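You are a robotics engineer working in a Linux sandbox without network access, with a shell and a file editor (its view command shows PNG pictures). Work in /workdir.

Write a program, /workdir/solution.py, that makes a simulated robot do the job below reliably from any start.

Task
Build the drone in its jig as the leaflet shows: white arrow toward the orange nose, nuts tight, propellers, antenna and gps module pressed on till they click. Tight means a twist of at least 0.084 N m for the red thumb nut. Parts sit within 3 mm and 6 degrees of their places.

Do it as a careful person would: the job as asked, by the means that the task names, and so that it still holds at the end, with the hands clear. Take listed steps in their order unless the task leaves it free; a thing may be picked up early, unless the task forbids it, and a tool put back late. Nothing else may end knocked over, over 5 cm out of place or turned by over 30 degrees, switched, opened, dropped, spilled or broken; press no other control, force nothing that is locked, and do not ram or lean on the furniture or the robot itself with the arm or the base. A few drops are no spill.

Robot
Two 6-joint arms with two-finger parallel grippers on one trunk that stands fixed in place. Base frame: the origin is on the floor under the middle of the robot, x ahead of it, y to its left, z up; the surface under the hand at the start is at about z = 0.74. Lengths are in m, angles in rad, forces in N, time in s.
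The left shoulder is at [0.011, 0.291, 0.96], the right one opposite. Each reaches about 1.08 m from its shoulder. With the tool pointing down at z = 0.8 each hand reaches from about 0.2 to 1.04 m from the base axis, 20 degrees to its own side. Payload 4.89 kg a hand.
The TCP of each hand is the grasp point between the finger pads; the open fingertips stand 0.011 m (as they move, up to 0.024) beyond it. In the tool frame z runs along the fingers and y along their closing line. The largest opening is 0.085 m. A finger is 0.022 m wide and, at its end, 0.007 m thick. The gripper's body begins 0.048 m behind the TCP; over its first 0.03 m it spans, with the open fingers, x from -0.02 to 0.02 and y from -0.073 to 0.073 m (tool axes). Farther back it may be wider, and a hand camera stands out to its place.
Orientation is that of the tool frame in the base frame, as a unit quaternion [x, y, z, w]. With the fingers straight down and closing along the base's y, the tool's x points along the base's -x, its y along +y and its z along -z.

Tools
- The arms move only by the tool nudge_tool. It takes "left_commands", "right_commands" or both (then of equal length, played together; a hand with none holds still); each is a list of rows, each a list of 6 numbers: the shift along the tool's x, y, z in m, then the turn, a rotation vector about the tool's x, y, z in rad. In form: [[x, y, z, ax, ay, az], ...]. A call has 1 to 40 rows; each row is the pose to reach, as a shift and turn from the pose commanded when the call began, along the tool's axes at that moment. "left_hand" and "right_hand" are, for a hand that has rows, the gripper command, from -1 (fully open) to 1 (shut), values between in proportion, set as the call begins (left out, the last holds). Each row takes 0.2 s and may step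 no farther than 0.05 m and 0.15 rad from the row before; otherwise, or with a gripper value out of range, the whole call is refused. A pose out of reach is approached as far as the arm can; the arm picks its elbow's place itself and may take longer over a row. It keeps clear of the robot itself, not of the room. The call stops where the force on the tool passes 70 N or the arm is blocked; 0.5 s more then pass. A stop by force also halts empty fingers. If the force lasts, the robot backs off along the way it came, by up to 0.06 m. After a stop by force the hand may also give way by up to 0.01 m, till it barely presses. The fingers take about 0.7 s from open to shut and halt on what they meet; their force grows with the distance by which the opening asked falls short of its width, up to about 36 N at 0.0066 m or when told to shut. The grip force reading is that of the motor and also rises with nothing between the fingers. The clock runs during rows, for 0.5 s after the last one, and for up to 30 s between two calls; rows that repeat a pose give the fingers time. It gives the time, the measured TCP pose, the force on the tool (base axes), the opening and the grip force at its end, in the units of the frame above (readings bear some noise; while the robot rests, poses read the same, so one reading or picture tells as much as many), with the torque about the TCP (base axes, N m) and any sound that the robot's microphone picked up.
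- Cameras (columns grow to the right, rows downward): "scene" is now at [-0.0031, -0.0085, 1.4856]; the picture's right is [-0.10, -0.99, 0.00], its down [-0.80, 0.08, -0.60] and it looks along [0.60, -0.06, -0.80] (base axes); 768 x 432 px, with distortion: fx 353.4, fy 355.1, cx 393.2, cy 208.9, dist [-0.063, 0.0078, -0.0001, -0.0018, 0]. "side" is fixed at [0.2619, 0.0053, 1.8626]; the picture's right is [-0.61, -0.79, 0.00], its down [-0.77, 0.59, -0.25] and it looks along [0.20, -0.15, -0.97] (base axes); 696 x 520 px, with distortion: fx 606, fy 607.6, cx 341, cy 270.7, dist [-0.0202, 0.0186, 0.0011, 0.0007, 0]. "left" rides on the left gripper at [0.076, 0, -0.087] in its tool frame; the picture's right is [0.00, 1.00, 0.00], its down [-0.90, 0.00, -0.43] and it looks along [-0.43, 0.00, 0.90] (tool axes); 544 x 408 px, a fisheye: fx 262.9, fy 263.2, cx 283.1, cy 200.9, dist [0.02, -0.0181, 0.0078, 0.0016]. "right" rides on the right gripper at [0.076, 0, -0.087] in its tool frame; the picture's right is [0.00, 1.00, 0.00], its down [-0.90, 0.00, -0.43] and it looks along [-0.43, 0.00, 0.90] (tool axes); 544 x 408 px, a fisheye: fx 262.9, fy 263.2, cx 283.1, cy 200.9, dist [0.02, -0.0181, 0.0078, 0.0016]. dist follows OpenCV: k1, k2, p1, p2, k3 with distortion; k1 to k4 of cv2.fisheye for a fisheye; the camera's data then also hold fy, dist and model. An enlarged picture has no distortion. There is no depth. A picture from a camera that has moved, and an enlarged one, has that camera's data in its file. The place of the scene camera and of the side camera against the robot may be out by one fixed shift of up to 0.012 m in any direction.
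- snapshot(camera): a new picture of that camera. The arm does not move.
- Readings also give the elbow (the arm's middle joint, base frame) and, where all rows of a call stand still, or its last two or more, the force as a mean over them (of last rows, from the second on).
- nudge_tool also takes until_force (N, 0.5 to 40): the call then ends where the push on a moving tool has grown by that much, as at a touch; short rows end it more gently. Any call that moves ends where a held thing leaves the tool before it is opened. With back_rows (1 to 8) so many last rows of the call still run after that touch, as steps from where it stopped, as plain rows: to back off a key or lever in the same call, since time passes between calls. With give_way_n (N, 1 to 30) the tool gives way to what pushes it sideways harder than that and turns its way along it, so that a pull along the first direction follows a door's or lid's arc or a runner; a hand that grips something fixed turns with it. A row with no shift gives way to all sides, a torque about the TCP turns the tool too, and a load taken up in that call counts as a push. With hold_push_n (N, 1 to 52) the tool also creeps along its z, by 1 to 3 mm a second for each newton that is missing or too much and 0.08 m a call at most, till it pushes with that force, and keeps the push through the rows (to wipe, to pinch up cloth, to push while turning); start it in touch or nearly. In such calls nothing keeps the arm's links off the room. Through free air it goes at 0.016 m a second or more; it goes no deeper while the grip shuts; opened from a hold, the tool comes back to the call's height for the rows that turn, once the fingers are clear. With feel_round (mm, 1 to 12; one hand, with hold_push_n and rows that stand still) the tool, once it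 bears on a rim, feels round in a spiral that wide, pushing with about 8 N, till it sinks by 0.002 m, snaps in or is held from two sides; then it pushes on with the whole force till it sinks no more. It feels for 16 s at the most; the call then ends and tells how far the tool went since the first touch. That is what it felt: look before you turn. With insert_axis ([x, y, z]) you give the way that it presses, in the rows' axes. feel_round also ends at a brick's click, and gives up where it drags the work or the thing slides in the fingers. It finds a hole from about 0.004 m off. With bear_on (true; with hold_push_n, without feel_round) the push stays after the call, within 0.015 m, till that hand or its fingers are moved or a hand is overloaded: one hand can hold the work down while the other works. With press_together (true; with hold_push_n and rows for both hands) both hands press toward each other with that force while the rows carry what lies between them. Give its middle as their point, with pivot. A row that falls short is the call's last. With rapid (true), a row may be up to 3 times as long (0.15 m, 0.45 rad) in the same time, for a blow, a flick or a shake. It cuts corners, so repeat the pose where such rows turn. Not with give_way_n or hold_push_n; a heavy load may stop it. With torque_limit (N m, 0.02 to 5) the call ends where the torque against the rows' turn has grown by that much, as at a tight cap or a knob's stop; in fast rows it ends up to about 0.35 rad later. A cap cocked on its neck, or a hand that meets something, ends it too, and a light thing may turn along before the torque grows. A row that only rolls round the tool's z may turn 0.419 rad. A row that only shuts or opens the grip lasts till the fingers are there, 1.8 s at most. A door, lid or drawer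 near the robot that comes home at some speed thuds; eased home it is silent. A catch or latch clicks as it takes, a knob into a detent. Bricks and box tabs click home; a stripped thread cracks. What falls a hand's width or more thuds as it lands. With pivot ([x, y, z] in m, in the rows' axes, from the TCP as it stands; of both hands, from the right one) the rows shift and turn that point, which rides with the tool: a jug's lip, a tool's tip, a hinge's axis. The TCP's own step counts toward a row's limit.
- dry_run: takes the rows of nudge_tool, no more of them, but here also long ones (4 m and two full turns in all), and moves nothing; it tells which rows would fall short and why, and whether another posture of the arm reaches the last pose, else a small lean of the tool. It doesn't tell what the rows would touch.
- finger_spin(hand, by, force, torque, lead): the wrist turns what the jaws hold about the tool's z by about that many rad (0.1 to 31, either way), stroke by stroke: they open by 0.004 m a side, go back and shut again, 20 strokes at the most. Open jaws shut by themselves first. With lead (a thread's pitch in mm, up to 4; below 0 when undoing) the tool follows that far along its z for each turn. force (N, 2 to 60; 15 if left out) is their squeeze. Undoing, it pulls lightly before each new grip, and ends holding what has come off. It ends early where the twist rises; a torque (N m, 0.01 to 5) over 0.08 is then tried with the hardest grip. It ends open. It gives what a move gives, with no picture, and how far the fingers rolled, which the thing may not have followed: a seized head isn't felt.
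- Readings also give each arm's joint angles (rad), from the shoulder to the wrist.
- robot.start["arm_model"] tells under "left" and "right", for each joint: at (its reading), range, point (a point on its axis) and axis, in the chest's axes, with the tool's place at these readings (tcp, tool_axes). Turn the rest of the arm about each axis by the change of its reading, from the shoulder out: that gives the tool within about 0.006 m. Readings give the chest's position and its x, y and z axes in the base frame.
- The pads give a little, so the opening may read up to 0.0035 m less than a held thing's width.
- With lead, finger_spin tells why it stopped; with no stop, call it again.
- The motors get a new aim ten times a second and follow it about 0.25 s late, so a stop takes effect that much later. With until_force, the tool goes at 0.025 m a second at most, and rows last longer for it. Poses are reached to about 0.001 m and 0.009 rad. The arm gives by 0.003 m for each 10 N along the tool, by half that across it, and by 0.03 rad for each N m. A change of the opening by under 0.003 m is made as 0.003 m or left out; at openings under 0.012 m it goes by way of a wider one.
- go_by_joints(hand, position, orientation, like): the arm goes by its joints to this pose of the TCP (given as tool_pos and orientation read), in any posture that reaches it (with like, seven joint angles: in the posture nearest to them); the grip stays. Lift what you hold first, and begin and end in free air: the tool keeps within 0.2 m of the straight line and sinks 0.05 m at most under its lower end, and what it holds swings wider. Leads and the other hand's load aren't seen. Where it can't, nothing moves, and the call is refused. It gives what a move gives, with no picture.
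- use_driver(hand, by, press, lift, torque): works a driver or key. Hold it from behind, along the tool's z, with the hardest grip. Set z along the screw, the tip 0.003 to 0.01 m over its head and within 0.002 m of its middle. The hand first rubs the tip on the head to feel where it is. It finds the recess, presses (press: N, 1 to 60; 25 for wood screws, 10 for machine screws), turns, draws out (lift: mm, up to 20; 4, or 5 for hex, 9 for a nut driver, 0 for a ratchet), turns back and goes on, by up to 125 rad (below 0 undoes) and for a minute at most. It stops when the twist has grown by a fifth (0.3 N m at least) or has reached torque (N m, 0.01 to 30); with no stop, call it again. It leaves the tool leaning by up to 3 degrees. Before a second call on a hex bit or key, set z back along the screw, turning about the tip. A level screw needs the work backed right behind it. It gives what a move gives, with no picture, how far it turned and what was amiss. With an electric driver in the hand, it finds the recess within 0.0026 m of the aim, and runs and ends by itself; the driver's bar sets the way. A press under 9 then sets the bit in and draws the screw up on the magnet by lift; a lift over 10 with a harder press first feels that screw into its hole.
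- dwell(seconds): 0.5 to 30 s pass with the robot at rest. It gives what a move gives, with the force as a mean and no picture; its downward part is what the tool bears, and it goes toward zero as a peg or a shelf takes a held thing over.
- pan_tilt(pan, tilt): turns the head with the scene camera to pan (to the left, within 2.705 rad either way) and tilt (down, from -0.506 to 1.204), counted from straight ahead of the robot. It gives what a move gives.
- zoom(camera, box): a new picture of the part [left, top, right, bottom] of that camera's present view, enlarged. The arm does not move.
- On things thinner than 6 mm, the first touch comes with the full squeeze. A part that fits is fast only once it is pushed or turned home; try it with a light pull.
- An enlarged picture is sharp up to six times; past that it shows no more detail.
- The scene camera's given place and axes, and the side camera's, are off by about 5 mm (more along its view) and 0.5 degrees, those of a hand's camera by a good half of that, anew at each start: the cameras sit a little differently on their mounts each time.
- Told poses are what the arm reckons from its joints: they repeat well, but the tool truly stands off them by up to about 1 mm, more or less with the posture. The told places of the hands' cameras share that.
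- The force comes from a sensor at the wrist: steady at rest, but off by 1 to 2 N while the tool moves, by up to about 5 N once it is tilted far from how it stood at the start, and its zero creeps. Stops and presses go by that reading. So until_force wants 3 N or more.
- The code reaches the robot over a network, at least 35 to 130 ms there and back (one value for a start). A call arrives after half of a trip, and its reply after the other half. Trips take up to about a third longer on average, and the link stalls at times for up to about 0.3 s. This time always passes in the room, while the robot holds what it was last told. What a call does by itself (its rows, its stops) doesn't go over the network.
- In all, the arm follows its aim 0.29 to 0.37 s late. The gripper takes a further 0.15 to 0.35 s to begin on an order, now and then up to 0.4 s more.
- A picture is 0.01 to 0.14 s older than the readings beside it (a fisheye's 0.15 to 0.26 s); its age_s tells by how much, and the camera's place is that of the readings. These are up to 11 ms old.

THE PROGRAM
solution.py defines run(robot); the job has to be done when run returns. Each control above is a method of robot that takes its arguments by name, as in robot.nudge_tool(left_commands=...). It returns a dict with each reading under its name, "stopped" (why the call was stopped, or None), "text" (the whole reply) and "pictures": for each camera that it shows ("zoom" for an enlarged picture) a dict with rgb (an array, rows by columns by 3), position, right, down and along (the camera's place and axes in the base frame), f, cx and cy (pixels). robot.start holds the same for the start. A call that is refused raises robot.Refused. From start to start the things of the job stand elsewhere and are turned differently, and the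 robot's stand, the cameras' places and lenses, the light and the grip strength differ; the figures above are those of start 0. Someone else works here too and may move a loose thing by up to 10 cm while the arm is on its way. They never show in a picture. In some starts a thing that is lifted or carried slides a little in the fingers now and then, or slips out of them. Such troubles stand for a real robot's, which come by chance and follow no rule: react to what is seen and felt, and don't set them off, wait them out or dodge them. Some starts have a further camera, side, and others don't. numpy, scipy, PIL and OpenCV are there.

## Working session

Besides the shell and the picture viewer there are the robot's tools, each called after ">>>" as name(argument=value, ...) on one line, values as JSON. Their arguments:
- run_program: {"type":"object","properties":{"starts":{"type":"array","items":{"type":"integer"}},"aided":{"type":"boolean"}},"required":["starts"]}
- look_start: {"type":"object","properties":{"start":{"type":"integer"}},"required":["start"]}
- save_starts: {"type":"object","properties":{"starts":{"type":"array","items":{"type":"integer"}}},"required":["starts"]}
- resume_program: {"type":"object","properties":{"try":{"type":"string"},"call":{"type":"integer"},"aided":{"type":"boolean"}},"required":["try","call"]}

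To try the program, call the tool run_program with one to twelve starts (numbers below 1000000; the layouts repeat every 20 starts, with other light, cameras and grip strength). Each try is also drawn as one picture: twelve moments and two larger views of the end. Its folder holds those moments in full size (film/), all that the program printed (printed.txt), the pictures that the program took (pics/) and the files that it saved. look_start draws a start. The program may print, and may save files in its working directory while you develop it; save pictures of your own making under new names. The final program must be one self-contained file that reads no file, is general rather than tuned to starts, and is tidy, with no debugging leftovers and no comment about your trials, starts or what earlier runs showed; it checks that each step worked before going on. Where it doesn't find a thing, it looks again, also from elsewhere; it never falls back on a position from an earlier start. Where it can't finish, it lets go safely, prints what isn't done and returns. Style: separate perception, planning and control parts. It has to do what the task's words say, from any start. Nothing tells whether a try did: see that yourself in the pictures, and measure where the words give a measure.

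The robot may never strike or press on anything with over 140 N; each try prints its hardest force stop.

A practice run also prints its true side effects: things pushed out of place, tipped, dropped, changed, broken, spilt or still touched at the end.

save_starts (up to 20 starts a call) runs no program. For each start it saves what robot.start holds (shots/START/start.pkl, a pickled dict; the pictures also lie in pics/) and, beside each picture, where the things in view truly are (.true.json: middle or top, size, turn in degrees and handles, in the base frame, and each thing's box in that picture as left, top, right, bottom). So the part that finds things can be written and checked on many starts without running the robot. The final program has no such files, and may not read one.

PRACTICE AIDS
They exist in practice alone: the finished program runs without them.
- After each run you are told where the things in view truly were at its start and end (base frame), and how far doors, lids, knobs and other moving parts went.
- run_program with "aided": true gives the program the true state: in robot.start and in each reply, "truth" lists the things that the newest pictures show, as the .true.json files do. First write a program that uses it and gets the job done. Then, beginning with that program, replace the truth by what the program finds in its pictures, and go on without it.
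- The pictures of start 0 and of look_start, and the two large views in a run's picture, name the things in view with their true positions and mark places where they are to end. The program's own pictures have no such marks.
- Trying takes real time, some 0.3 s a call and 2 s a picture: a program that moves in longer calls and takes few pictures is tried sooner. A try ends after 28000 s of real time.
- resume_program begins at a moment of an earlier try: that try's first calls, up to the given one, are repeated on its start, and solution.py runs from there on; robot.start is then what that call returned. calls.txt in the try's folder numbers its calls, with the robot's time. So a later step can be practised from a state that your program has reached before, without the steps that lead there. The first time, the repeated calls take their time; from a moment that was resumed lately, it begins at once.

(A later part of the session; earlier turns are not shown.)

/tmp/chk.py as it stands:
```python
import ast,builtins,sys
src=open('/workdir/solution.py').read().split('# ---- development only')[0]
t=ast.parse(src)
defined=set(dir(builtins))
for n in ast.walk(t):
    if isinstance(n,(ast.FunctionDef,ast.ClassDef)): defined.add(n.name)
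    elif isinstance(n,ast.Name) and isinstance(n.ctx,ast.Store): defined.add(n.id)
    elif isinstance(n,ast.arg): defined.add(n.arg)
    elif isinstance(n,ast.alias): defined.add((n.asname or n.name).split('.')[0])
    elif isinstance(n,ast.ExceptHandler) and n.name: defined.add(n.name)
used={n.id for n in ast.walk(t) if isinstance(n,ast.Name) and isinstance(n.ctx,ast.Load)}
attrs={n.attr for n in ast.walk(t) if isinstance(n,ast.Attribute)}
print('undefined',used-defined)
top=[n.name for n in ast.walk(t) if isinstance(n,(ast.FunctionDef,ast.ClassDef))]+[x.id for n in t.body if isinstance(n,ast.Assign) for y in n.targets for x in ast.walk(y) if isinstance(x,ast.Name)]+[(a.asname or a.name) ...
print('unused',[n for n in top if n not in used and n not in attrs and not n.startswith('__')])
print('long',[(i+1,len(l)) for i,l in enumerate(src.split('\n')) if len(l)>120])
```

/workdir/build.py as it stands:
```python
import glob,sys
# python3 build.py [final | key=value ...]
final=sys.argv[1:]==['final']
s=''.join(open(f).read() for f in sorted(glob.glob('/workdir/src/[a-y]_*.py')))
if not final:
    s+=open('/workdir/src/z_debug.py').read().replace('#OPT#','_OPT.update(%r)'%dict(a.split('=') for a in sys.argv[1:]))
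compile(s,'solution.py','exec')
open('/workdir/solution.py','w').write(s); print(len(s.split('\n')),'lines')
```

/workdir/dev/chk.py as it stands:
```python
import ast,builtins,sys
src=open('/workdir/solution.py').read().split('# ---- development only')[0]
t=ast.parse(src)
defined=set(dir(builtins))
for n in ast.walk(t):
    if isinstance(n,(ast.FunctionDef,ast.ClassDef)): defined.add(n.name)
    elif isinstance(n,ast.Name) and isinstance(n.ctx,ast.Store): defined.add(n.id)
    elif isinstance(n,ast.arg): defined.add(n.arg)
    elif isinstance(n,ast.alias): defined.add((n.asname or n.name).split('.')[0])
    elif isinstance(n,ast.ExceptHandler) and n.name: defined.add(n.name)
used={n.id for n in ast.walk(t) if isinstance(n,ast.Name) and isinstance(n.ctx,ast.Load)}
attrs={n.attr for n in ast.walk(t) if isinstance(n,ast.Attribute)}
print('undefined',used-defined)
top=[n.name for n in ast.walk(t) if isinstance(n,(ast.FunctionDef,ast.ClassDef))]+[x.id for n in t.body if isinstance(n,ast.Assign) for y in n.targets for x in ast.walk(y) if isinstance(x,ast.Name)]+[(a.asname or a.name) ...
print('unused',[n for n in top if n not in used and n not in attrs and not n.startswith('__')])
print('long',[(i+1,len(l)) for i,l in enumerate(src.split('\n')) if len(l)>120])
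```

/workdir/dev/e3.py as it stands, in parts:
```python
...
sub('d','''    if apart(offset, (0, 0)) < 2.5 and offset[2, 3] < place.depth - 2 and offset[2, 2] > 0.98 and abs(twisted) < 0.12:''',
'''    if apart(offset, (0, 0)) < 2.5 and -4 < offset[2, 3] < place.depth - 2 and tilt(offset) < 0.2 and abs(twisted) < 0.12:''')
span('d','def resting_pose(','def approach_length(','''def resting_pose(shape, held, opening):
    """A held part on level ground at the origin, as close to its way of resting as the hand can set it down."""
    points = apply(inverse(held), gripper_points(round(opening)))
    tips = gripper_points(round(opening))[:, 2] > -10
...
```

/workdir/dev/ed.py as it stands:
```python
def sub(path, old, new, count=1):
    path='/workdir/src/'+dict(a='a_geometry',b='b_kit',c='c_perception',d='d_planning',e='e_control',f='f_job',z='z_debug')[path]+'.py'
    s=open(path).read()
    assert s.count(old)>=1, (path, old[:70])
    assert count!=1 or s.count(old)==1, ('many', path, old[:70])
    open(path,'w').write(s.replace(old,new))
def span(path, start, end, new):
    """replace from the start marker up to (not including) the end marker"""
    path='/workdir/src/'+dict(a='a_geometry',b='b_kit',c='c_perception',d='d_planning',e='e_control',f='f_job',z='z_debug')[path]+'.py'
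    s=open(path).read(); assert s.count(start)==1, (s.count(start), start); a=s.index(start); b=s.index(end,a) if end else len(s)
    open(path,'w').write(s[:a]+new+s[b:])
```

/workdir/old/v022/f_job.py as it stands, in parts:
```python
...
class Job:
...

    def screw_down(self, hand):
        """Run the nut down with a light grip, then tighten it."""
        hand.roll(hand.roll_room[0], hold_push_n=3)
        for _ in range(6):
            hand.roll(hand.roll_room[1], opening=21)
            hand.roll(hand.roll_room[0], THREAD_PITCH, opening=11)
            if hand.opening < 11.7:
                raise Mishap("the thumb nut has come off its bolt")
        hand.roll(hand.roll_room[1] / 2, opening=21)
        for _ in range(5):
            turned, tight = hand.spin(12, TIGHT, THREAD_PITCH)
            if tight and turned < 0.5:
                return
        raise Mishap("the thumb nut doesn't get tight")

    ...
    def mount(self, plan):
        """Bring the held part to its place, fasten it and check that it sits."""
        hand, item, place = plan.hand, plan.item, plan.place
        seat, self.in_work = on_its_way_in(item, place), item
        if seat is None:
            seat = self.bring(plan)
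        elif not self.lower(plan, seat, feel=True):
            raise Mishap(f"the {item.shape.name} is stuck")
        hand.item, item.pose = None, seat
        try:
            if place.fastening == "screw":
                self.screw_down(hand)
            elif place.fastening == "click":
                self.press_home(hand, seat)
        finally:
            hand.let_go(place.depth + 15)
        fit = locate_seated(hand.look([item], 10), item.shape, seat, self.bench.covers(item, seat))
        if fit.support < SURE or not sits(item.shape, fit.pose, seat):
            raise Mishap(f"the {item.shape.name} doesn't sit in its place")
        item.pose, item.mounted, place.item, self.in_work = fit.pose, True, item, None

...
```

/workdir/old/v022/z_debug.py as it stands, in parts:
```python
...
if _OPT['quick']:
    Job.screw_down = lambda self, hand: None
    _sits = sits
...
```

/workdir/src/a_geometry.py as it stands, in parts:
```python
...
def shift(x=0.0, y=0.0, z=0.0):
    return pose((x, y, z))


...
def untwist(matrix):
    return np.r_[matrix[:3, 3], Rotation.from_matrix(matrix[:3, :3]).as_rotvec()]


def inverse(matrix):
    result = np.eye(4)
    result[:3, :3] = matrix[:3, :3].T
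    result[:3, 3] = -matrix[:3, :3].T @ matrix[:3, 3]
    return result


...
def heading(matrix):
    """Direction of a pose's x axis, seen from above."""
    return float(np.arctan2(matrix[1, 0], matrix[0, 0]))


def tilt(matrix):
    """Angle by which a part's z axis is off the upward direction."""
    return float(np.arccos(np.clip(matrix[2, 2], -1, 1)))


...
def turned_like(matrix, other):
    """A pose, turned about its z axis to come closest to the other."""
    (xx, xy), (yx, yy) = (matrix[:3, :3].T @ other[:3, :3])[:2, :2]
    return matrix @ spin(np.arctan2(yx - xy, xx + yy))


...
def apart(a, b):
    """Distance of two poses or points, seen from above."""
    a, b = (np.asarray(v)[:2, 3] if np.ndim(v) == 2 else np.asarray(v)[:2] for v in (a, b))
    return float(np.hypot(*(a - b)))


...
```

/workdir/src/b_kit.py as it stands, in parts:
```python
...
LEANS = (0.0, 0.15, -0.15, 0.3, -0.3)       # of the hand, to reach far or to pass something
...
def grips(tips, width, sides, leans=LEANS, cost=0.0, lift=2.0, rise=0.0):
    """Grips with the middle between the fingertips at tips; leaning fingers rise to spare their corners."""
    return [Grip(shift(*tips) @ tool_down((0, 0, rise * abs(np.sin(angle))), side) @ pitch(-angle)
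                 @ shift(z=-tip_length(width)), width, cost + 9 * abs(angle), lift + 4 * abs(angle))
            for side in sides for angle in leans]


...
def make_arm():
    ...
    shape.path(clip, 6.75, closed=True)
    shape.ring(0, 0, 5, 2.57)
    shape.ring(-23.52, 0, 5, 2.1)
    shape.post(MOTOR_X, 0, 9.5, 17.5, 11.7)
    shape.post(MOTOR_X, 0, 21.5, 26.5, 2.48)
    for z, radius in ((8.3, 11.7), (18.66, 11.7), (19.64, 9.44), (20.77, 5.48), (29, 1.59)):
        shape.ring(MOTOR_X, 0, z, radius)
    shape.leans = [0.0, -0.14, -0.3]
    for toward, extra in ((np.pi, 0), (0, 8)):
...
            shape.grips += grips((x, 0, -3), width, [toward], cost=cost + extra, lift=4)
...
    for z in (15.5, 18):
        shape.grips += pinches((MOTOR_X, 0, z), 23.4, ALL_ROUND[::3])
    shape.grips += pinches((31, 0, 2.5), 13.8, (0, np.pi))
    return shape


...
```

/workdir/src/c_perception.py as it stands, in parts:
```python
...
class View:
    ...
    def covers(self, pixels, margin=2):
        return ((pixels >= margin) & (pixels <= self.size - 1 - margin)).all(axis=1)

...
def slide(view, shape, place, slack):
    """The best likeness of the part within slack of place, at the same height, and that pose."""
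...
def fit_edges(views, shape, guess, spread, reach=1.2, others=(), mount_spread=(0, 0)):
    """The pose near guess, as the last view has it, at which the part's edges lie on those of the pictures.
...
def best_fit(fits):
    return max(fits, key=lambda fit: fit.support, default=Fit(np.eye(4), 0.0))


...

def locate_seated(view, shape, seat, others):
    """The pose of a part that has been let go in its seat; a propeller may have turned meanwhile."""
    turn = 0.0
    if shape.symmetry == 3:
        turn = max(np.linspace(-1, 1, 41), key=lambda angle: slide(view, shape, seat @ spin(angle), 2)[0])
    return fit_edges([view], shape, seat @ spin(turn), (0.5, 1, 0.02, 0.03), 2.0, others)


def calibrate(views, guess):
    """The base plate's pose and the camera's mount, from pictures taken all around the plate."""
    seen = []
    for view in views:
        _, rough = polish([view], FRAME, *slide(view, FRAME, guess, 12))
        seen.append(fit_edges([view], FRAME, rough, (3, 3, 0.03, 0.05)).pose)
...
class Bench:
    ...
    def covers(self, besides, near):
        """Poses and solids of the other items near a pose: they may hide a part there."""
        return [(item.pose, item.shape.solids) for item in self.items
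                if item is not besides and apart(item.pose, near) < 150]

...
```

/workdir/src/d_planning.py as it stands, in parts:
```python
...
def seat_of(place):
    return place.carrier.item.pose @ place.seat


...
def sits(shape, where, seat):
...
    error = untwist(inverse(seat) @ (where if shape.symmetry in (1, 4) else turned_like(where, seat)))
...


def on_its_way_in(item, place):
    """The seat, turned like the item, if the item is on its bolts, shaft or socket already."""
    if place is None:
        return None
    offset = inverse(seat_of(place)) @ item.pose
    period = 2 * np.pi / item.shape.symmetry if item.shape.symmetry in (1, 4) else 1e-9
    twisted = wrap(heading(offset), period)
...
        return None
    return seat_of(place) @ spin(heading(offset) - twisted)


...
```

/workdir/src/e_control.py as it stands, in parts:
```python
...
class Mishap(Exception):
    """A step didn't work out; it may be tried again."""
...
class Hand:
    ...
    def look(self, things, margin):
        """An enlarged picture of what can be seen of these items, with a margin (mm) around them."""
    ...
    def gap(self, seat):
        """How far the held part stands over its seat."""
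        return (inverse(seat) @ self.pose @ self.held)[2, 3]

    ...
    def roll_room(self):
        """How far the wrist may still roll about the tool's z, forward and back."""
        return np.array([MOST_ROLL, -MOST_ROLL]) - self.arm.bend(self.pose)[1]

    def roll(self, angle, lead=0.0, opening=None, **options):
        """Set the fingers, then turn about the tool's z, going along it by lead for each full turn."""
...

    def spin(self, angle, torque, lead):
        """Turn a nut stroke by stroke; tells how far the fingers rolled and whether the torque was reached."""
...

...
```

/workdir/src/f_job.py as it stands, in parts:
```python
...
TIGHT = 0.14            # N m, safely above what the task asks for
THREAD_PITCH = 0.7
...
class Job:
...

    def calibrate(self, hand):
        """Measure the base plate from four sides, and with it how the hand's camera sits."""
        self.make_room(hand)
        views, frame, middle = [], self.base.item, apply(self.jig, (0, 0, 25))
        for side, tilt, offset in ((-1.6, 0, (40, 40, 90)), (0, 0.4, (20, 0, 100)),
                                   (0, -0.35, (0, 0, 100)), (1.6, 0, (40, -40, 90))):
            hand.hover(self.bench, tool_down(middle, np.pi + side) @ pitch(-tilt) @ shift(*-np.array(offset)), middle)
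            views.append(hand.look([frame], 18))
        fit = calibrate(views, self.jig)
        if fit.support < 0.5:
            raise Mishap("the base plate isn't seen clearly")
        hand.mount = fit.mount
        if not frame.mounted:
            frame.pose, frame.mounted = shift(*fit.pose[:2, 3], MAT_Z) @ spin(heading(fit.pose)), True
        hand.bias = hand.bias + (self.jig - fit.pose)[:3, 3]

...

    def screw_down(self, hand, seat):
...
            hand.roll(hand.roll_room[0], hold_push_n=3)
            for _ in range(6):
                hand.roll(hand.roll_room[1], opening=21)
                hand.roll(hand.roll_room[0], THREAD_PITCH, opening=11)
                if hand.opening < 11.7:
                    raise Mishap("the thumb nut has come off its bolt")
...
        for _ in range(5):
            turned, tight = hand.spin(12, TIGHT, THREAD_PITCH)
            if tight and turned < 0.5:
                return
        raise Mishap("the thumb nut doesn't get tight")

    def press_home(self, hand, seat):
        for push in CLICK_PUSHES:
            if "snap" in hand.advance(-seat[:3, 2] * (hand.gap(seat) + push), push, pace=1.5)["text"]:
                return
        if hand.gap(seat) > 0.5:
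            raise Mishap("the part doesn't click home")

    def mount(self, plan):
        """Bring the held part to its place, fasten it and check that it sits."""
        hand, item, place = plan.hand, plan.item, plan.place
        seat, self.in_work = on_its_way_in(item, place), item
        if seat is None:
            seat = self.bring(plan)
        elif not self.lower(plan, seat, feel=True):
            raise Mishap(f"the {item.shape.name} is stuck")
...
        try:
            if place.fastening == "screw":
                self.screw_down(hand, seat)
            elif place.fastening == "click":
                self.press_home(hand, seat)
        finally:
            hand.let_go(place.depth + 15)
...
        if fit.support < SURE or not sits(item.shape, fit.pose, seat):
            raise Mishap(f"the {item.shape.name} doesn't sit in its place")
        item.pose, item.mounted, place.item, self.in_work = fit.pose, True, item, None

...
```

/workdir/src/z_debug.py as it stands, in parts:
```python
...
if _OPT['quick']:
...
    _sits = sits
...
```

```bash
cd /workdir/dev; cat > e9.py <<'EOF'
from ed import *
span('b','    for x, width, cost in ((31, 13.8, 0)','    for z in (15.5, 18):','''    for toward, extra in ((np.pi, 0), (0, 8)):
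        for x, width, cost in ((31, 13.8, 0), (20, 13.8, 1), (61.4, 25.8, 4)):
            shape.grips += grips((x, 0, -3), width, [toward], cost=cost + extra, lift=4)
        for x, cost in ((8, 5), (-12, 11)):     # here the fingertips have to stay above the base plate
            shape.grips += grips((x, 0, 0.8), 13.8, [toward], LEANS[:3], cost + extra, lift=0.5, rise=5)
''')
span('f','    def screw_down(self, hand):','    def press_home','''    def screw_down(self, hand, seat):
        """Run the nut down with a light grip, unless it is nearly home; then tighten it."""
        if hand.gap(seat) > 1.8:
            hand.roll(hand.roll_room[0], hold_push_n=3)
            for _ in range(6):
                hand.roll(hand.roll_room[1], opening=21)
                hand.roll(hand.roll_room[0], THREAD_PITCH, opening=11)
                if hand.opening < 11.7:
                    raise Mishap("the thumb nut has come off its bolt")
        hand.roll(hand.roll_room.mean(), opening=21)
        for _ in range(5):
            turned, tight = hand.spin(12, TIGHT, THREAD_PITCH)
            if tight and turned < 0.5:
                return
        raise Mishap("the thumb nut doesn't get tight")

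''')
sub('f','''        hand.item, item.pose = None, seat
        try:
            if place.fastening == "screw":
                self.screw_down(hand)
''','''        hand.item, item.pose = None, shift(*(hand.pose @ hand.held - seat)[:2, 3]) @ seat
        try:
            if place.fastening == "screw":
                self.screw_down(hand, seat)
''')
sub('f','''        fit = locate_seated(hand.look([item], 10), item.shape, seat, self.bench.covers(item, seat))
''','''        fit = locate_seated(hand.look([item], 10), item.shape, item.pose, self.bench.covers(item, seat))
''')
sub('d','''    error = untwist(inverse(seat) @ (where if shape.symmetry in (1, 4) else turned_like(where, seat)))
    return np.abs(error[:3]).max() < 2.5 and np.abs(error[3:]).max() < 0.08
''','''    """Whether a part is down in its seat; beside its bolts, shaft or socket it would be much farther off."""
    error = untwist(inverse(seat) @ (where if shape.symmetry in (1, 4) else turned_like(where, seat)))
    return (np.abs(error) < (4, 4, 2.5, 0.08, 0.08, 0.08)).all()
''')
sub('d','''    if apart(offset, (0, 0)) < 2.5 and -4 < offset[2, 3] < place.depth - 2 and tilt(offset) < 0.2 and abs(twisted) < 0.12:
        return seat_of(place) @ spin(heading(offset) - twisted)
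    return None
''','''    if apart(offset, (0, 0)) > 4 or not -4 < offset[2, 3] < place.depth - 2 or tilt(offset) > 0.2 or abs(twisted) > 0.12:
        return None
    return seat_of(place) @ spin(heading(offset) - twisted)
''')
sub('z','Job.screw_down = lambda self, hand: None','Job.screw_down = lambda self, hand, seat: None')
EOF
python3 e9.py; cd ..; python3 build.py; python3 dev/chk.py
```

```text
2348 lines
undefined set()
unused []
long [(1045, 122), (1060, 123), (1096, 122), (1421, 121), (2109, 121), (2112, 123)]
```

```bash
cd /workdir/dev; cat > e10.py <<'EOF'
from ed import *
sub('f','''item.pose = None, shift(*(hand.pose @ hand.held - seat)[:2, 3]) @ seat''','item.pose = None, seat')
sub('f','''item.shape, item.pose, self.bench.covers(item, seat))''','''item.shape, seat, self.bench.covers(item, seat))''')
span('c','def locate_seated(','def calibrate(','''def locate_seated(view, shape, seat, others):
    """The pose of a part that has been let go in its seat; a propeller may have turned meanwhile."""
    if shape.symmetry == 3:
        seat = max((seat @ spin(angle) for angle in np.linspace(-1, 1, 41)),
                   key=lambda place: slide(view, shape, place, 2)[0])
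    spread = (0.5, 1, 0.02, 0.03)
    fit = fit_edges([view], shape, seat, spread, 2.0, others)
    if fit.support > 0.6:
        return fit
    return best_fit([fit, fit_edges([view], shape, slide(view, shape, seat, 4)[1], spread, 2.0, others)])


''')
EOF
python3 e10.py; cd ..; ls pics runs/001*/pics runs/002*/pics runs/003*/pics 2>/dev/null | head -60
```

```text
pics:

runs/002_start0/pics:
000_left.json
000_left.png
000_right.json
000_right.png
000_scene.json
000_scene.png
000_side.json
000_side.png
001_zoom.json
001_zoom.png
002_zoom.json
002_zoom.png
003_zoom.json
003_zoom.png
004_zoom.json
004_zoom.png
005_zoom.json
005_zoom.png
006_zoom.json
006_zoom.png
007_zoom.json
007_zoom.png
008_zoom.json
008_zoom.png
009_zoom.json
009_zoom.png
010_zoom.json
010_zoom.png
011_zoom.json
011_zoom.png
012_zoom.json
012_zoom.png
013_zoom.json
013_zoom.png
014_zoom.json
014_zoom.png

runs/003_start0/pics:
000_left.json
000_left.png
000_right.json
000_right.png
000_scene.json
000_scene.png
000_side.json
000_side.png
002_zoom.json
002_zoom.png
003_zoom.json
003_zoom.png
004_zoom.json
004_zoom.png
005_zoom.json
005_zoom.png
006_zoom.json
006_zoom.png
007_zoom.json
```

```bash
cd /workdir && ls && python3 build.py final && wc -l solution.py && python3 dev/chk.py
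```

```text
build.py
dev
mont.py
old
pics
runs
shots
solution.py
src
start0
2212 lines
2211 solution.py
undefined set()
unused []
long [(1049, 122), (1064, 123), (1100, 122), (1425, 121), (2113, 121), (2116, 123)]
```

```bash
cd /workdir && cat src/f_job.py
```

```text
# ======================================================================================
# The job
# ======================================================================================

SURE, CLEAR = 0.5, 0.65         # share of a part's edges that pictures must confirm, and that one alone must
AHEAD = rectangle(400, 750, -450, 450)      # what the hands overlook in search of the mat
SURVEY_BOXES = ([100, 15, 315, 250], [251, 15, 466, 250])
TIGHT = 0.14            # N m, safely above what the task asks for
THREAD_PITCH = 0.7
CLICK_PUSHES = (28, 36)
PATIENCE = 14           # mishaps in a row before the job is given up


class Job:
    def __init__(self, robot):
        self.rig = Rig(robot)
        self.hands = self.rig.hands
        self.bench = Bench(AHEAD)
        self.base = Place(FRAME, None, np.eye(4), 0)
        self.steps = leaflet(self.base)
        self.in_work = None     # the part last carried, about where the hand has left it

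    @property
    def jig(self):
        return self.base.item.pose

    def nearest_hand(self, where):
        return min(self.hands, key=lambda hand: apart(hand.arm.shoulder, where))

    # Getting to know the bench.

    def look_out(self, hand, back, outward=0.0, opening=None):
        """Take a hand high over its half of the mat."""
        x, y = self.bench.mat.mean(axis=0)
        below = np.array([x - back, y + hand.side * (250 + outward), MAT_Z])
        hand.hover(self.bench, tool_down(below + (0, 0, 340 - outward / 3), np.pi) @ pitch(-0.12), below, opening)

    def park(self, hand):
        if not hand.parked:
            self.look_out(hand, 80, outward=130)
            hand.parked = True

    def make_room(self, hand):
        for other in self.hands:
            if other is not hand:
                self.park(other)

    def survey(self, back):
        """Pictures of the whole mat, two by each hand."""
        views = {}
        for hand in sorted(self.hands, key=lambda hand: hand.pose[2, 3]):
            self.make_room(hand)
            self.look_out(hand, back, opening=MAX_OPENING)
            views[hand] = [hand.zoom(box) for box in SURVEY_BOXES]
        return views

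    def look_at(self, hand, item, side, margin, offset=(35, 0, 110), opening=None):
        """A picture of an item from above."""
        middle = apply(item.pose, item.shape.middle)
        hand.hover(self.bench, viewpoint(middle, side, offset), middle, opening)
        return hand.look([item], margin)

    def calibrate(self, hand):
        """Measure the base plate from four sides, and with it how the hand's camera sits."""
        self.make_room(hand)
        views, frame, middle = [], self.base.item, apply(self.jig, (0, 0, 25))
        for side, tilt, offset in ((-1.6, 0, (40, 40, 90)), (0, 0.4, (20, 0, 100)),
                                   (0, -0.35, (0, 0, 100)), (1.6, 0, (40, -40, 90))):
            hand.hover(self.bench, tool_down(middle, np.pi + side) @ pitch(-tilt) @ shift(*-np.array(offset)), middle)
            views.append(hand.look([frame], 18))
        fit = calibrate(views, self.jig)
        if fit.support < 0.5:
            raise Mishap("the base plate isn't seen clearly")
        hand.mount = fit.mount
        if not frame.mounted:
            frame.pose, frame.mounted = shift(*fit.pose[:2, 3], MAT_Z) @ spin(heading(fit.pose)), True
        hand.bias = hand.bias + (self.jig - fit.pose)[:3, 3]

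    def begin(self, setbacks):
        """Find the mat, the jig and the parts."""
        glimpse = find_mat([hand.lens for hand in self.hands])
        self.bench = Bench(AHEAD if glimpse is None or setbacks > 3 else glimpse)
        self.bench.clutter[:] = False
        seen = self.survey(look_back(setbacks))
        views = sum(seen.values(), [])
        if (mat := find_mat(views)) is None:
            raise Mishap("the mat isn't seen")
        self.bench = Bench(mat)
        self.bench.items = find_items(views, FRAME, 1, 0, [], self.bench.doubt)
        self.bench.note_clutter(views)
        if not self.bench.items:
            raise Mishap("the jig isn't seen")
        self.base.item = self.bench.items[0]
        for hand in list(seen)[::-1]:
            self.calibrate(hand)
            for view in seen[hand]:
                view.mount = hand.mount
        self.bench.take_stock(views)

    # Taking a part.

    def plan(self, shape, items, places):
        """The best way to bring one of the items to one of the places, or aside."""
        plan = choose(self.bench, self.hands, items, places)
        if items and not plan:
            self.inspect(self.nearest_hand(items[0].pose), items[0], np.pi)
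            plan = choose(self.bench, self.hands, items, places)
        if not plan:
            self.bench.misses += items
            raise Mishap(f"no {shape.name} is {'within reach' if items else 'seen'}")
        return plan

    def inspect(self, hand, item, side):
        """Look closely at a loose item, if need be from two places, and note how it lies and what is around it."""
        self.make_room(hand)
        views = [self.look_at(hand, item, side, 45)]
        fit = locate(views, item.shape, item.pose, 10, self.bench.covers(item, item.pose))
        if fit.support < CLEAR or tilt(fit.pose) > 0.35 or item.shape in self.bench.fallen:
            views.append(self.look_at(hand, item, side, 45, offset=(0, -45 * hand.side, 110)))
            fit = search(views, self.bench, item, 10)
        if fit.support < SURE:
            self.bench.misses.append(item)
            raise Mishap(f"the {item.shape.name} isn't where it was seen")
        item.pose = fit.pose
        self.bench.note_clutter(views)
        return views

    def take(self, plan):
        """Grip the item where it lies; returns the plan as it stands after a close look."""
        item, shape, looking = plan.item, plan.item.shape, plan.hand
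        if hemmed_in(self.bench, item):
            self.rake(item)
        views = self.inspect(looking, item, looking.facing(plan.grasp))
        plan = self.plan(shape, [item], [plan.place] if plan.place else [])
        hand, width, headroom = plan.hand, plan.grip.width, plan.headroom
        self.make_room(hand)
        self.bench.failed_grips.append(plan.tips)
        hand.travel(self.bench, raised(plan.grasp, headroom), width + 2 * FINGER_GAP)
        fit = locate([*views, hand.look([item], 10)], shape, item.pose, 8, self.bench.covers(item, item.pose))
        if fit.support < SURE or differ(shape, fit.pose, item.pose) > 0.3:
            raise Mishap(f"the {shape.name} has moved")
        item.pose = fit.pose
        hand.follow([raised(plan.grasp, headroom)])
        hand.advance((plan.grasp - hand.pose)[:3, 3], 6, pace=5)
        if (hand.pose - plan.grasp)[2, 3] > max(2.5, plan.grip.lift - plan.lift + 1):
            raise Mishap(f"the fingers met something on their way to the {shape.name}")
        hand.set_fingers(0)
        if abs(hand.opening - width + 0.5) > 3:
            hand.set_fingers(max(hand.opening, width) + 2 * FINGER_GAP)
            raise Mishap(f"the fingers missed the {shape.name}")
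        hand.item, hand.held = item, plan.held
        hand.held[[0, 2], 3] = (inverse(hand.pose) @ item.pose)[[0, 2], 3]
        if on_its_way_in(item, plan.place) is None:
            self.lift(hand)
        self.bench.failed_grips.pop()
        return plan

    def pull(self, hand, poses, limit):
        """Take the held part through these poses, unless it is caught."""
        item = hand.item
        if hand.play([where @ inverse(hand.held) for where in poses], until_force=limit)["stopped"]:
            hand.let_go(30)
            raise Mishap(f"the {item.shape.name} is caught")

    def lift(self, hand):
        self.pull(hand, way_off(self.jig, hand.item.shape, hand.pose @ hand.held), 12)

    def rake(self, item):
        """Draw an item out of a corner where the fingers don't get round it."""
        hand = self.nearest_hand(item.pose)
        self.inspect(hand, item, np.pi)
        self.bench.failed_grips, self.in_work = [], item
        if found := plan_rake(self.bench, hand, item):
            tool, way = found
            hand.travel(self.bench, shift(z=15) @ tool, 0)
            hand.advance(np.array([0, 0, -22.0]), 3, pace=1.5)
            hand.play([shift(z=-1) @ hand.pose])
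            start = hand.pose
            hand.advance(way, 12)
            item.pose = shift(*(hand.pose - start)[:3, 3] / 2) @ item.pose
        raise Mishap(f"the {item.shape.name} was hemmed in")

    def put_aside(self, hand, takers):
        """Set what the hand holds down on a free spot within reach of the takers, or as near to it as it gets."""
        item = self.in_work = hand.item
        item.pose = hand.pose @ hand.held
        spot = free_spot(self.bench, takers, hand, self.jig)
        try:
            hand.travel(self.bench, shift(z=16) @ spot @ inverse(hand.held))
        finally:
            if hand.item:
                hand.set_down()
        item.pose, item.moves, self.in_work = spot, item.moves + 1, None
        if lean(hand.pose) > 0.4 or tilt(spot) > 0.4:
            self.bench.fallen.add(item.shape)

    # Mounting a part.

    def look_at_carrier(self, plan):
        """Measure the part that is to carry the held one, from where the hand doesn't hide it."""
        hand, carrier = plan.hand, plan.place.carrier.item
        above = plan.seat @ shift(z=plan.place.depth + 19) @ inverse(hand.held)
        for offset in ((-45, 0), (-20, 60), (-110, 0), (-20, -60)):
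            hand.hover(self.bench, shift(*turned(offset, heading(above))) @ above, plan.seat[:3, 3])
            plan.item.pose = hand.pose @ hand.held
            view = hand.look([carrier], 8)
            fit = fit_edges([view], carrier.shape, carrier.pose, (1, 0.4, 0.02, 0.03), 2.0,
                            self.bench.covers(carrier, carrier.pose))
            if fit.support > SURE:
                carrier.pose = fit.pose
                return view
        raise Mishap(f"the {carrier.shape.name} isn't seen in its place")

    def see_seat(self, plan, views):
        """Where the views show the seat; should the drone have shifted, the bench's map follows it."""
        carrier = plan.place.carrier.item
        fit = locate_carrier(views, carrier, self.bench.mounted, self.bench.covers(carrier, carrier.pose))
        if fit.support < 0.2:
            raise Mishap(f"the {carrier.shape.name} isn't seen in its place")
        if fit.support < 0.35:
            return plan.seat
        if carrier.shape is FRAME and apart(fit.pose, carrier.pose) > 1.2:
            self.bench.move_drone(carrier.pose, fit.pose)
        return fit.pose @ plan.place.seat @ plan.turn

    def line_up(self, plan, views):
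        """Hold the part straight over its seat, as a picture of both shows it; returns the seat."""
        hand, item, carrier = plan.hand, plan.item, plan.place.carrier.item
        above = shift(z=plan.place.depth + 4)
        hand.travel(self.bench, plan.seat @ above @ inverse(hand.held))
        for _ in range(4):
            item.pose = hand.pose @ hand.held
            wide, close = hand.look([item, carrier], 6), hand.look([item], 10)
            fit = locate_held(close, item.shape, item.pose)
            if fit.support < SURE or abs(hand.opening - plan.grip.width) > 3.5:
                raise Mishap(f"the {item.shape.name} doesn't lie well in the fingers")
            item.pose, hand.held = fit.pose, inverse(hand.pose) @ fit.pose
            seat = self.see_seat(plan, [*views, wide])
            error = untwist(inverse(seat @ above) @ item.pose)
            if (np.abs(error) > (0.5, 0.5, 1, 0.008, 0.008, 0.008)).any():
                hand.follow([seat @ above @ inverse(hand.held)])
            if np.abs(error[:3]).max() < 1.5 and np.abs(error[3:]).max() < 0.02:
                return seat
        raise Mishap(f"the {item.shape.name} can't be lined up")

    def lower(self, plan, seat, feel):
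        """Lower the part onto its bolts, shaft or socket; tells whether it got as far as it should."""
        hand, place, down = plan.hand, plan.place, -seat[:3, 2]
        if hand.gap(seat) > place.depth:
            hand.advance(down * 8.5, 4, pace=1.2)
        if hand.gap(seat) > max(place.depth - 3, place.proud):
            if not feel:
                return False
            hand.feel_round(down)
        if hand.gap(seat) > 5:
            hand.advance(down * (hand.gap(seat) - 3), 8)
        hand.advance(down * (hand.gap(seat) + 2.5), 4, pace=1.2)
        if hand.gap(seat) > place.proud and feel:
            hand.feel_round(down)
        return hand.gap(seat) < place.proud

    def bring(self, plan):
        """Carry the held part to its place and lower it; returns its seat."""
        hand = plan.hand
        views = [] if plan.place.carrier is self.base else [self.look_at_carrier(plan)]
        for attempt in range(4):
            seat = self.line_up(plan, views)
            if self.lower(plan, seat, feel=attempt > 0):
                return seat
            rises = np.linspace(0, plan.place.depth + 5 - hand.gap(seat), 8)[1:]
            self.pull(hand, [shift(*seat[:3, 2] * rise) @ hand.pose @ hand.held for rise in rises], 6)
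        raise Mishap(f"the {plan.item.shape.name} doesn't go on")

    def screw_down(self, hand, seat):
        """Run the nut down with a light grip, unless it is nearly home; then tighten it."""
        if hand.gap(seat) > 1.8:
            hand.roll(hand.roll_room[0], hold_push_n=3)
            for _ in range(6):
                hand.roll(hand.roll_room[1], opening=21)
                hand.roll(hand.roll_room[0], THREAD_PITCH, opening=11)
                if hand.opening < 11.7:
                    raise Mishap("the thumb nut has come off its bolt")
        hand.roll(hand.roll_room.mean(), opening=21)
        for _ in range(5):
            turned, tight = hand.spin(12, TIGHT, THREAD_PITCH)
            if tight and turned < 0.5:
                return
        raise Mishap("the thumb nut doesn't get tight")

    def press_home(self, hand, seat):
        for push in CLICK_PUSHES:
            if "snap" in hand.advance(-seat[:3, 2] * (hand.gap(seat) + push), push, pace=1.5)["text"]:
                return
        if hand.gap(seat) > 0.5:
            raise Mishap("the part doesn't click home")

    def mount(self, plan):
        """Bring the held part to its place, fasten it and check that it sits."""
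        hand, item, place = plan.hand, plan.item, plan.place
        seat, self.in_work = on_its_way_in(item, place), item
        if seat is None:
            seat = self.bring(plan)
        elif not self.lower(plan, seat, feel=True):
            raise Mishap(f"the {item.shape.name} is stuck")
        hand.item, item.pose = None, seat
        try:
            if place.fastening == "screw":
                self.screw_down(hand, seat)
            elif place.fastening == "click":
                self.press_home(hand, seat)
        finally:
            hand.let_go(place.depth + 15)
        fit = locate_seated(hand.look([item], 10), item.shape, seat, self.bench.covers(item, seat))
        if fit.support < SURE or not sits(item.shape, fit.pose, seat):
            raise Mishap(f"the {item.shape.name} doesn't sit in its place")
        item.pose, item.mounted, place.item, self.in_work = fit.pose, True, item, None

    def fill_one(self, places):
        """Mount one part of a step; if need be, first put it aside, or what lies where it is to go."""
        for _ in range(PATIENCE):
            items = [self.in_work] if self.in_work else max((self.bench.loose(place.shape) for place in places), key=len)
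            shape = (items or places)[0].shape
            plan = self.plan(shape, items, [place for place in places if place.shape is shape])
            blockers = [item for item in in_the_way(self.bench, plan.place) if item is not plan.item] if plan.place else []
            plan = self.take(self.plan(blockers[0].shape, blockers[:1], []) if blockers else plan)
            if plan.place:
                return self.mount(plan)
            self.put_aside(plan.hand, self.hands)
        raise Mishap(f"there is no way to mount the {shape.name}")

    # Going on after a mishap.

    def free_hands(self):
        """Put down what the hands still hold, and take them up from the work."""
        for hand in self.hands:
            if hand.item:
                self.lift(hand)
                self.put_aside(hand, [hand])
            elif hand.pose[2, 3] < MAT_Z + 150:
                hand.let_go(35)

    def find_drone(self):
        """Look whether the jig has been pushed; if so, the bench's map follows it."""
        frame, hand = self.base.item, self.nearest_hand(self.jig)
        self.make_room(hand)
        view = self.look_at(hand, frame, np.pi, 90, offset=(35, 0, 150), opening=MAX_OPENING)
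        likeness, rough = match_drone(view, frame, self.bench.mounted)
        if likeness > 0.4 and (apart(rough, self.jig) > 2.5 or angle_between(rough, self.jig) > 0.04):
            self.bench.move_drone(self.jig, rough)
        fit = locate_carrier([view], frame, self.bench.mounted, self.bench.covers(frame, self.jig))
        if fit.support > 0.35 and (apart(fit.pose, self.jig) > 1.2 or angle_between(fit.pose, self.jig) > 0.012):
            self.bench.move_drone(self.jig, fit.pose)

    def find_again(self):
        """The part last carried, if it is found near where the hand has left it."""
        item, self.in_work = self.in_work, None
        if item is None:
            return []
        self.bench.fallen.add(item.shape)
        hand, spot = self.nearest_hand(item.pose), np.r_[item.key[:2], MAT_Z + 25]
        self.make_room(hand)
        views = []
        for offset in ((35, 0, 120), (-10, -40 * hand.side, 120)):
            hand.hover(self.bench, viewpoint(spot, np.pi, offset), spot, MAX_OPENING)
            views.append(hand.look([Item(item.shape, shift(*spot - item.key) @ item.pose)], 80))
        fit = search(views, self.bench, item, 12)
        if fit.support < CLEAR:
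            return []
        self.in_work = Item(item.shape, fit.pose, moves=item.moves)
        return [self.in_work]

    def recover(self, setbacks):
        self.free_hands()
        if self.base.item and self.base.item.mounted:
            self.find_drone()
            known = self.find_again()
            self.bench.take_stock(sum(self.survey(look_back(setbacks)).values(), []), known)

    def persist(self, action):
        """Carry out an action; after a mishap, see how things stand and try again."""
        for setbacks in range(PATIENCE):
            try:
                if setbacks:
                    self.recover(setbacks)
                return action(setbacks)
            except Mishap as mishap:
                print(f"Trying again: {mishap}.")
                if isinstance(mishap, Dropped):
                    self.in_work = mishap.item
        raise Mishap("too many mishaps in a row")

    def do(self, places):
        while empty := [place for place in places if place.item is None]:
            self.persist(lambda _: self.fill_one(empty))

    def withdraw(self):
        self.free_hands()
        for hand in sorted(self.hands, key=lambda hand: hand.pose[2, 3]):
            self.park(hand)

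    def run(self):
        try:
            self.persist(self.begin)
            for places in self.steps:
                self.do(places)
            print("The drone is built.")
        except Mishap as mishap:
            missing = Counter(place.shape.name for places in self.steps for place in places if place.item is None)
            print(f"Giving up: {mishap}. Not mounted: {', '.join(f'{n} {name}' for name, n in missing.items())}.")
        for _ in range(3):
            try:
                return self.withdraw()
            except Mishap as mishap:
                print(f"The hands aren't clear yet: {mishap}.")


def run(robot):
    cv2.setNumThreads(1)
    Job(robot).run()
```

```bash
cd /workdir && cat src/e_control.py
```

```text
# ======================================================================================
# Control
# ======================================================================================

class Mishap(Exception):
    """A step didn't work out; it may be tried again."""


class Dropped(Mishap):
    def __init__(self, item):
        super().__init__(f"the {item.shape.name} has slipped out of the fingers")
        self.item = item


class Rig:
    """The robot and its newest readings."""

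    def __init__(self, robot):
        self.robot, self.readings = robot, dict(robot.start)
        self.hands = [Hand(self, "left"), Hand(self, "right")]

    def call(self, name, **arguments):
        try:
            reply = getattr(self.robot, name)(**arguments)
        except self.robot.Refused as refusal:
            raise Mishap(f"{name} was refused: {refusal}") from refusal
        self.readings.update(reply)
        return reply


class Hand:
    """One arm with its gripper and camera."""

    def __init__(self, rig, name):
        self.rig, self.name = rig, name
        self.arm = ArmModel(rig.robot.start, name)
        self.side = np.sign(self.arm.shoulder[1])
        self.mount = np.eye(4)      # where the camera truly sits against its told place
        self.bias = np.zeros(3)     # where the tool truly stands against its told place
        self.lens = View(rig.robot.start["pictures"][name], self.mount, self.pose, self.opening)
        self.item, self.held = None, None       # what the fingers hold, and its pose in the tool's axes
        self.parked = False

    def reading(self, key):
        return self.rig.readings[f"{self.name}_{key}"]

    @property
    def pose(self):
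        matrix = shift(*1000 * np.array(self.reading("tool_pos")) + self.bias)
        matrix[:3, :3] = Rotation.from_quat(self.reading("orientation")).as_matrix()
        return matrix

    @property
    def opening(self):
        return 1000 * self.reading("grip_width")

    def facing(self, tool):
        """The direction of the camera's side at a tool pose, if the wrist can keep it with the fingers down."""
        roll = self.arm.bend(tool_down(tool[:3, 3], heading(tool)))[1]
        return heading(tool) + roll - np.clip(roll, -2.6, 2.6)

    def sight(self):
        """The camera's whole view from where the hand stands, without a picture."""
        view = copy(self.lens)
        view.told, view.mount = self.pose @ inverse(view.tool) @ view.told, self.mount
        view.tool, view.gripper = self.pose, gripper_solids(self.opening)
        return view

    def look(self, things, margin):
        """An enlarged picture of what can be seen of these items, with a margin (mm) around them."""
        view = self.sight()
        pixels = np.vstack([view.project(apply(things[0].pose, things[0].shape.middle)),
                            *(edge_pixels(view, thing.shape, thing.pose) for thing in things)])
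        low, high = pixels.min(axis=0), pixels.max(axis=0)
        scale = view.focal[0] / np.linalg.norm(things[0].key - view.eye)
        half = np.clip((high - low).max() / 2 + margin * scale, 45, 125)
        middle = np.clip((low + high) / 2, half, view.size - half)
        return self.zoom([*middle - half, *middle + half])

    def zoom(self, box):
        reply = self.rig.call("zoom", camera=self.name, box=[float(edge) for edge in box])
        return View(reply["pictures"]["zoom"], self.mount, self.pose, self.opening, self.bias)

    def nudge(self, rows, opening, **options):
        self.parked = False
        if opening is not None:
            options[f"{self.name}_hand"] = float(np.clip(1 - 2 * opening / MAX_OPENING, -1, 1))
        reply = self.rig.call("nudge_tool", **{f"{self.name}_commands": rows}, **options)
        if self.item and (self.opening < 3 or "left the tool" in (reply["stopped"] or "")):
            item, self.item = self.item, None
            item.pose = self.pose @ self.held
            raise Dropped(item)
        return reply

    def play(self, poses, opening=None, **options):
        """One call that takes the tool through these poses."""
        rows = np.array([untwist(inverse(self.pose) @ p) for p in poses]) * [1e-3, 1e-3, 1e-3, 1, 1, 1]
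        return self.nudge(rows.tolist(), opening, **options)

    def follow(self, corners, opening=None, within=6.0):
        """Go through free air along a line of poses, gently with a load, and come to rest at the last."""
        poses = paced([self.pose, *corners], *((25, 0.2) if self.item else (70, 0.3)))
        poses += poses[-1:] * 2
        while poses:
            count = next((k for k, row in enumerate(poses[:40]) if k and angle_between(self.pose, row) > 2.7), 40)
            reply = self.play(poses[:count], opening, rapid=True)
            if reply["stopped"]:
                raise Mishap(f"the {self.name} hand was stopped: {reply['stopped']}")
            poses = poses[count:]
        if np.linalg.norm((self.pose - corners[-1])[:3, 3]) > within:
            raise Mishap(f"the {self.name} hand fell short")

    def way_over(self, bench, target, opening):
        points = gripper_points(round(max(self.opening, opening or 0)))
        if self.item:
            points = np.vstack([points, apply(self.held, part_points(self.item.shape))])
        return route(bench, bench.heights([self.item]), self.arm, self.pose, target, points)

    def travel(self, bench, target, opening=None):
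        """Go to a pose, over whatever stands between; if it is cramped there, feel the way down."""
        way = self.way_over(bench, target, opening)
        if self.item or crowding(bench, bench.heights(), target, opening) < CRAMPED:
            return self.follow([*way, target], opening)
        self.follow(way, opening, within=np.inf)
        if self.play(paced([self.pose, target], 8, 0.1)[-38:] + [target] * 2, until_force=6)["stopped"]:
            raise Mishap(f"the {self.name} hand has met something")

    def hover(self, bench, target, sight, opening=None):
        """Go as near to a pose as reach and room allow, still facing the point sight."""
        self.follow(self.way_over(bench, self.arm.within_reach(target, sight), opening), opening, within=np.inf)

    def advance(self, way, limit, pace=3.0):
        """Move straight by the vector way, pace mm a row, unless the push grows by limit first; end at ease."""
        count = min(int(np.linalg.norm(way) / pace) + 1, 40)
        poses = [shift(*way * share) @ self.pose for share in np.arange(1, count + 1) / count]
        reply = self.play(poses, until_force=limit)
        lag = (poses[-1] - self.pose)[:3, 3]
        if not reply["stopped"] and np.linalg.norm(lag) > 1.5:
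            self.play([shift(*-lag) @ self.pose])
        return reply

    def gap(self, seat):
        """How far the held part stands over its seat."""
        return (inverse(seat) @ self.pose @ self.held)[2, 3]

    def feel_round(self, way):
        """Press the held part along way and circle till it slips into its hole."""
        axis = self.pose[:3, :3].T @ way
        self.play([self.pose] * 2, hold_push_n=8, feel_round=2.5, insert_axis=axis.tolist())

    @property
    def roll_room(self):
        """How far the wrist may still roll about the tool's z, forward and back."""
        return np.array([MOST_ROLL, -MOST_ROLL]) - self.arm.bend(self.pose)[1]

    def roll(self, angle, lead=0.0, opening=None, **options):
        """Set the fingers, then turn about the tool's z, going along it by lead for each full turn."""
        angles = [0.0] * (4 if opening else 0) + np.linspace(0, angle, int(abs(angle) / 0.41) + 2)[1:].tolist()
        return self.nudge([[0, 0, 1e-3 * lead * a / (2 * np.pi), 0, 0, a] for a in angles], opening, **options)

    def spin(self, angle, torque, lead):
        """Turn a nut stroke by stroke; tells how far the fingers rolled and whether the torque was reached."""
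        reply = self.rig.call("finger_spin", hand=self.name, by=angle, force=20, torque=torque, lead=lead)
        return abs(reply["fingers rolled"]), "torque asked for" in (reply["stopped"] or "")

    def set_fingers(self, opening):
        return self.play([self.pose], opening)

    def let_go(self, distance):
        """Open the fingers a little and raise them."""
        self.item = None
        self.set_fingers(min(self.opening + 8, MAX_OPENING))
        self.follow([raised(self.pose, distance)], within=np.inf)

    def set_down(self):
        """Lower the held part till it touches, and let it go."""
        item = self.item
        self.advance(np.array([0, 0, MAT_Z - 8 - lowest(item.shape, self.pose @ self.held)]), 3, pace=1.5)
        item.pose = self.pose @ self.held
        self.let_go(30)


def paced(corners, longest, widest):
    """Rows along a line of poses, no longer and no wider than given, that stop at its sharp corners."""
    moves = np.array([untwist(inverse(a) @ b) for a, b in zip(corners, corners[1:])])
    steps = np.diff([corner[:3, 3] for corner in corners], axis=0)
    times = np.maximum(np.linalg.norm(steps, axis=1) / longest, np.linalg.norm(moves[:, 3:], axis=1) / widest)
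    upright = [np.hypot(*step[:2]) < 0.2 * abs(step[2]) for step in steps]
    rows = []
    for _, leg in itertools.groupby(np.flatnonzero(times > 1e-3), key=lambda k: upright[k]):
        leg = list(leg)
        ends = np.cumsum(times[leg])
        for moment in np.linspace(0, ends[-1], int(np.ceil(ends[-1])) + 1)[1:]:
            n = min(np.searchsorted(ends, moment), len(leg) - 1)
            k, share = leg[n], 1 - (ends[n] - moment) / times[leg[n]]
            rows.append(corners[k] @ twist(share * moves[k]))
        rows.append(rows[-1])
    return rows[:-1] or corners[-1:]
```

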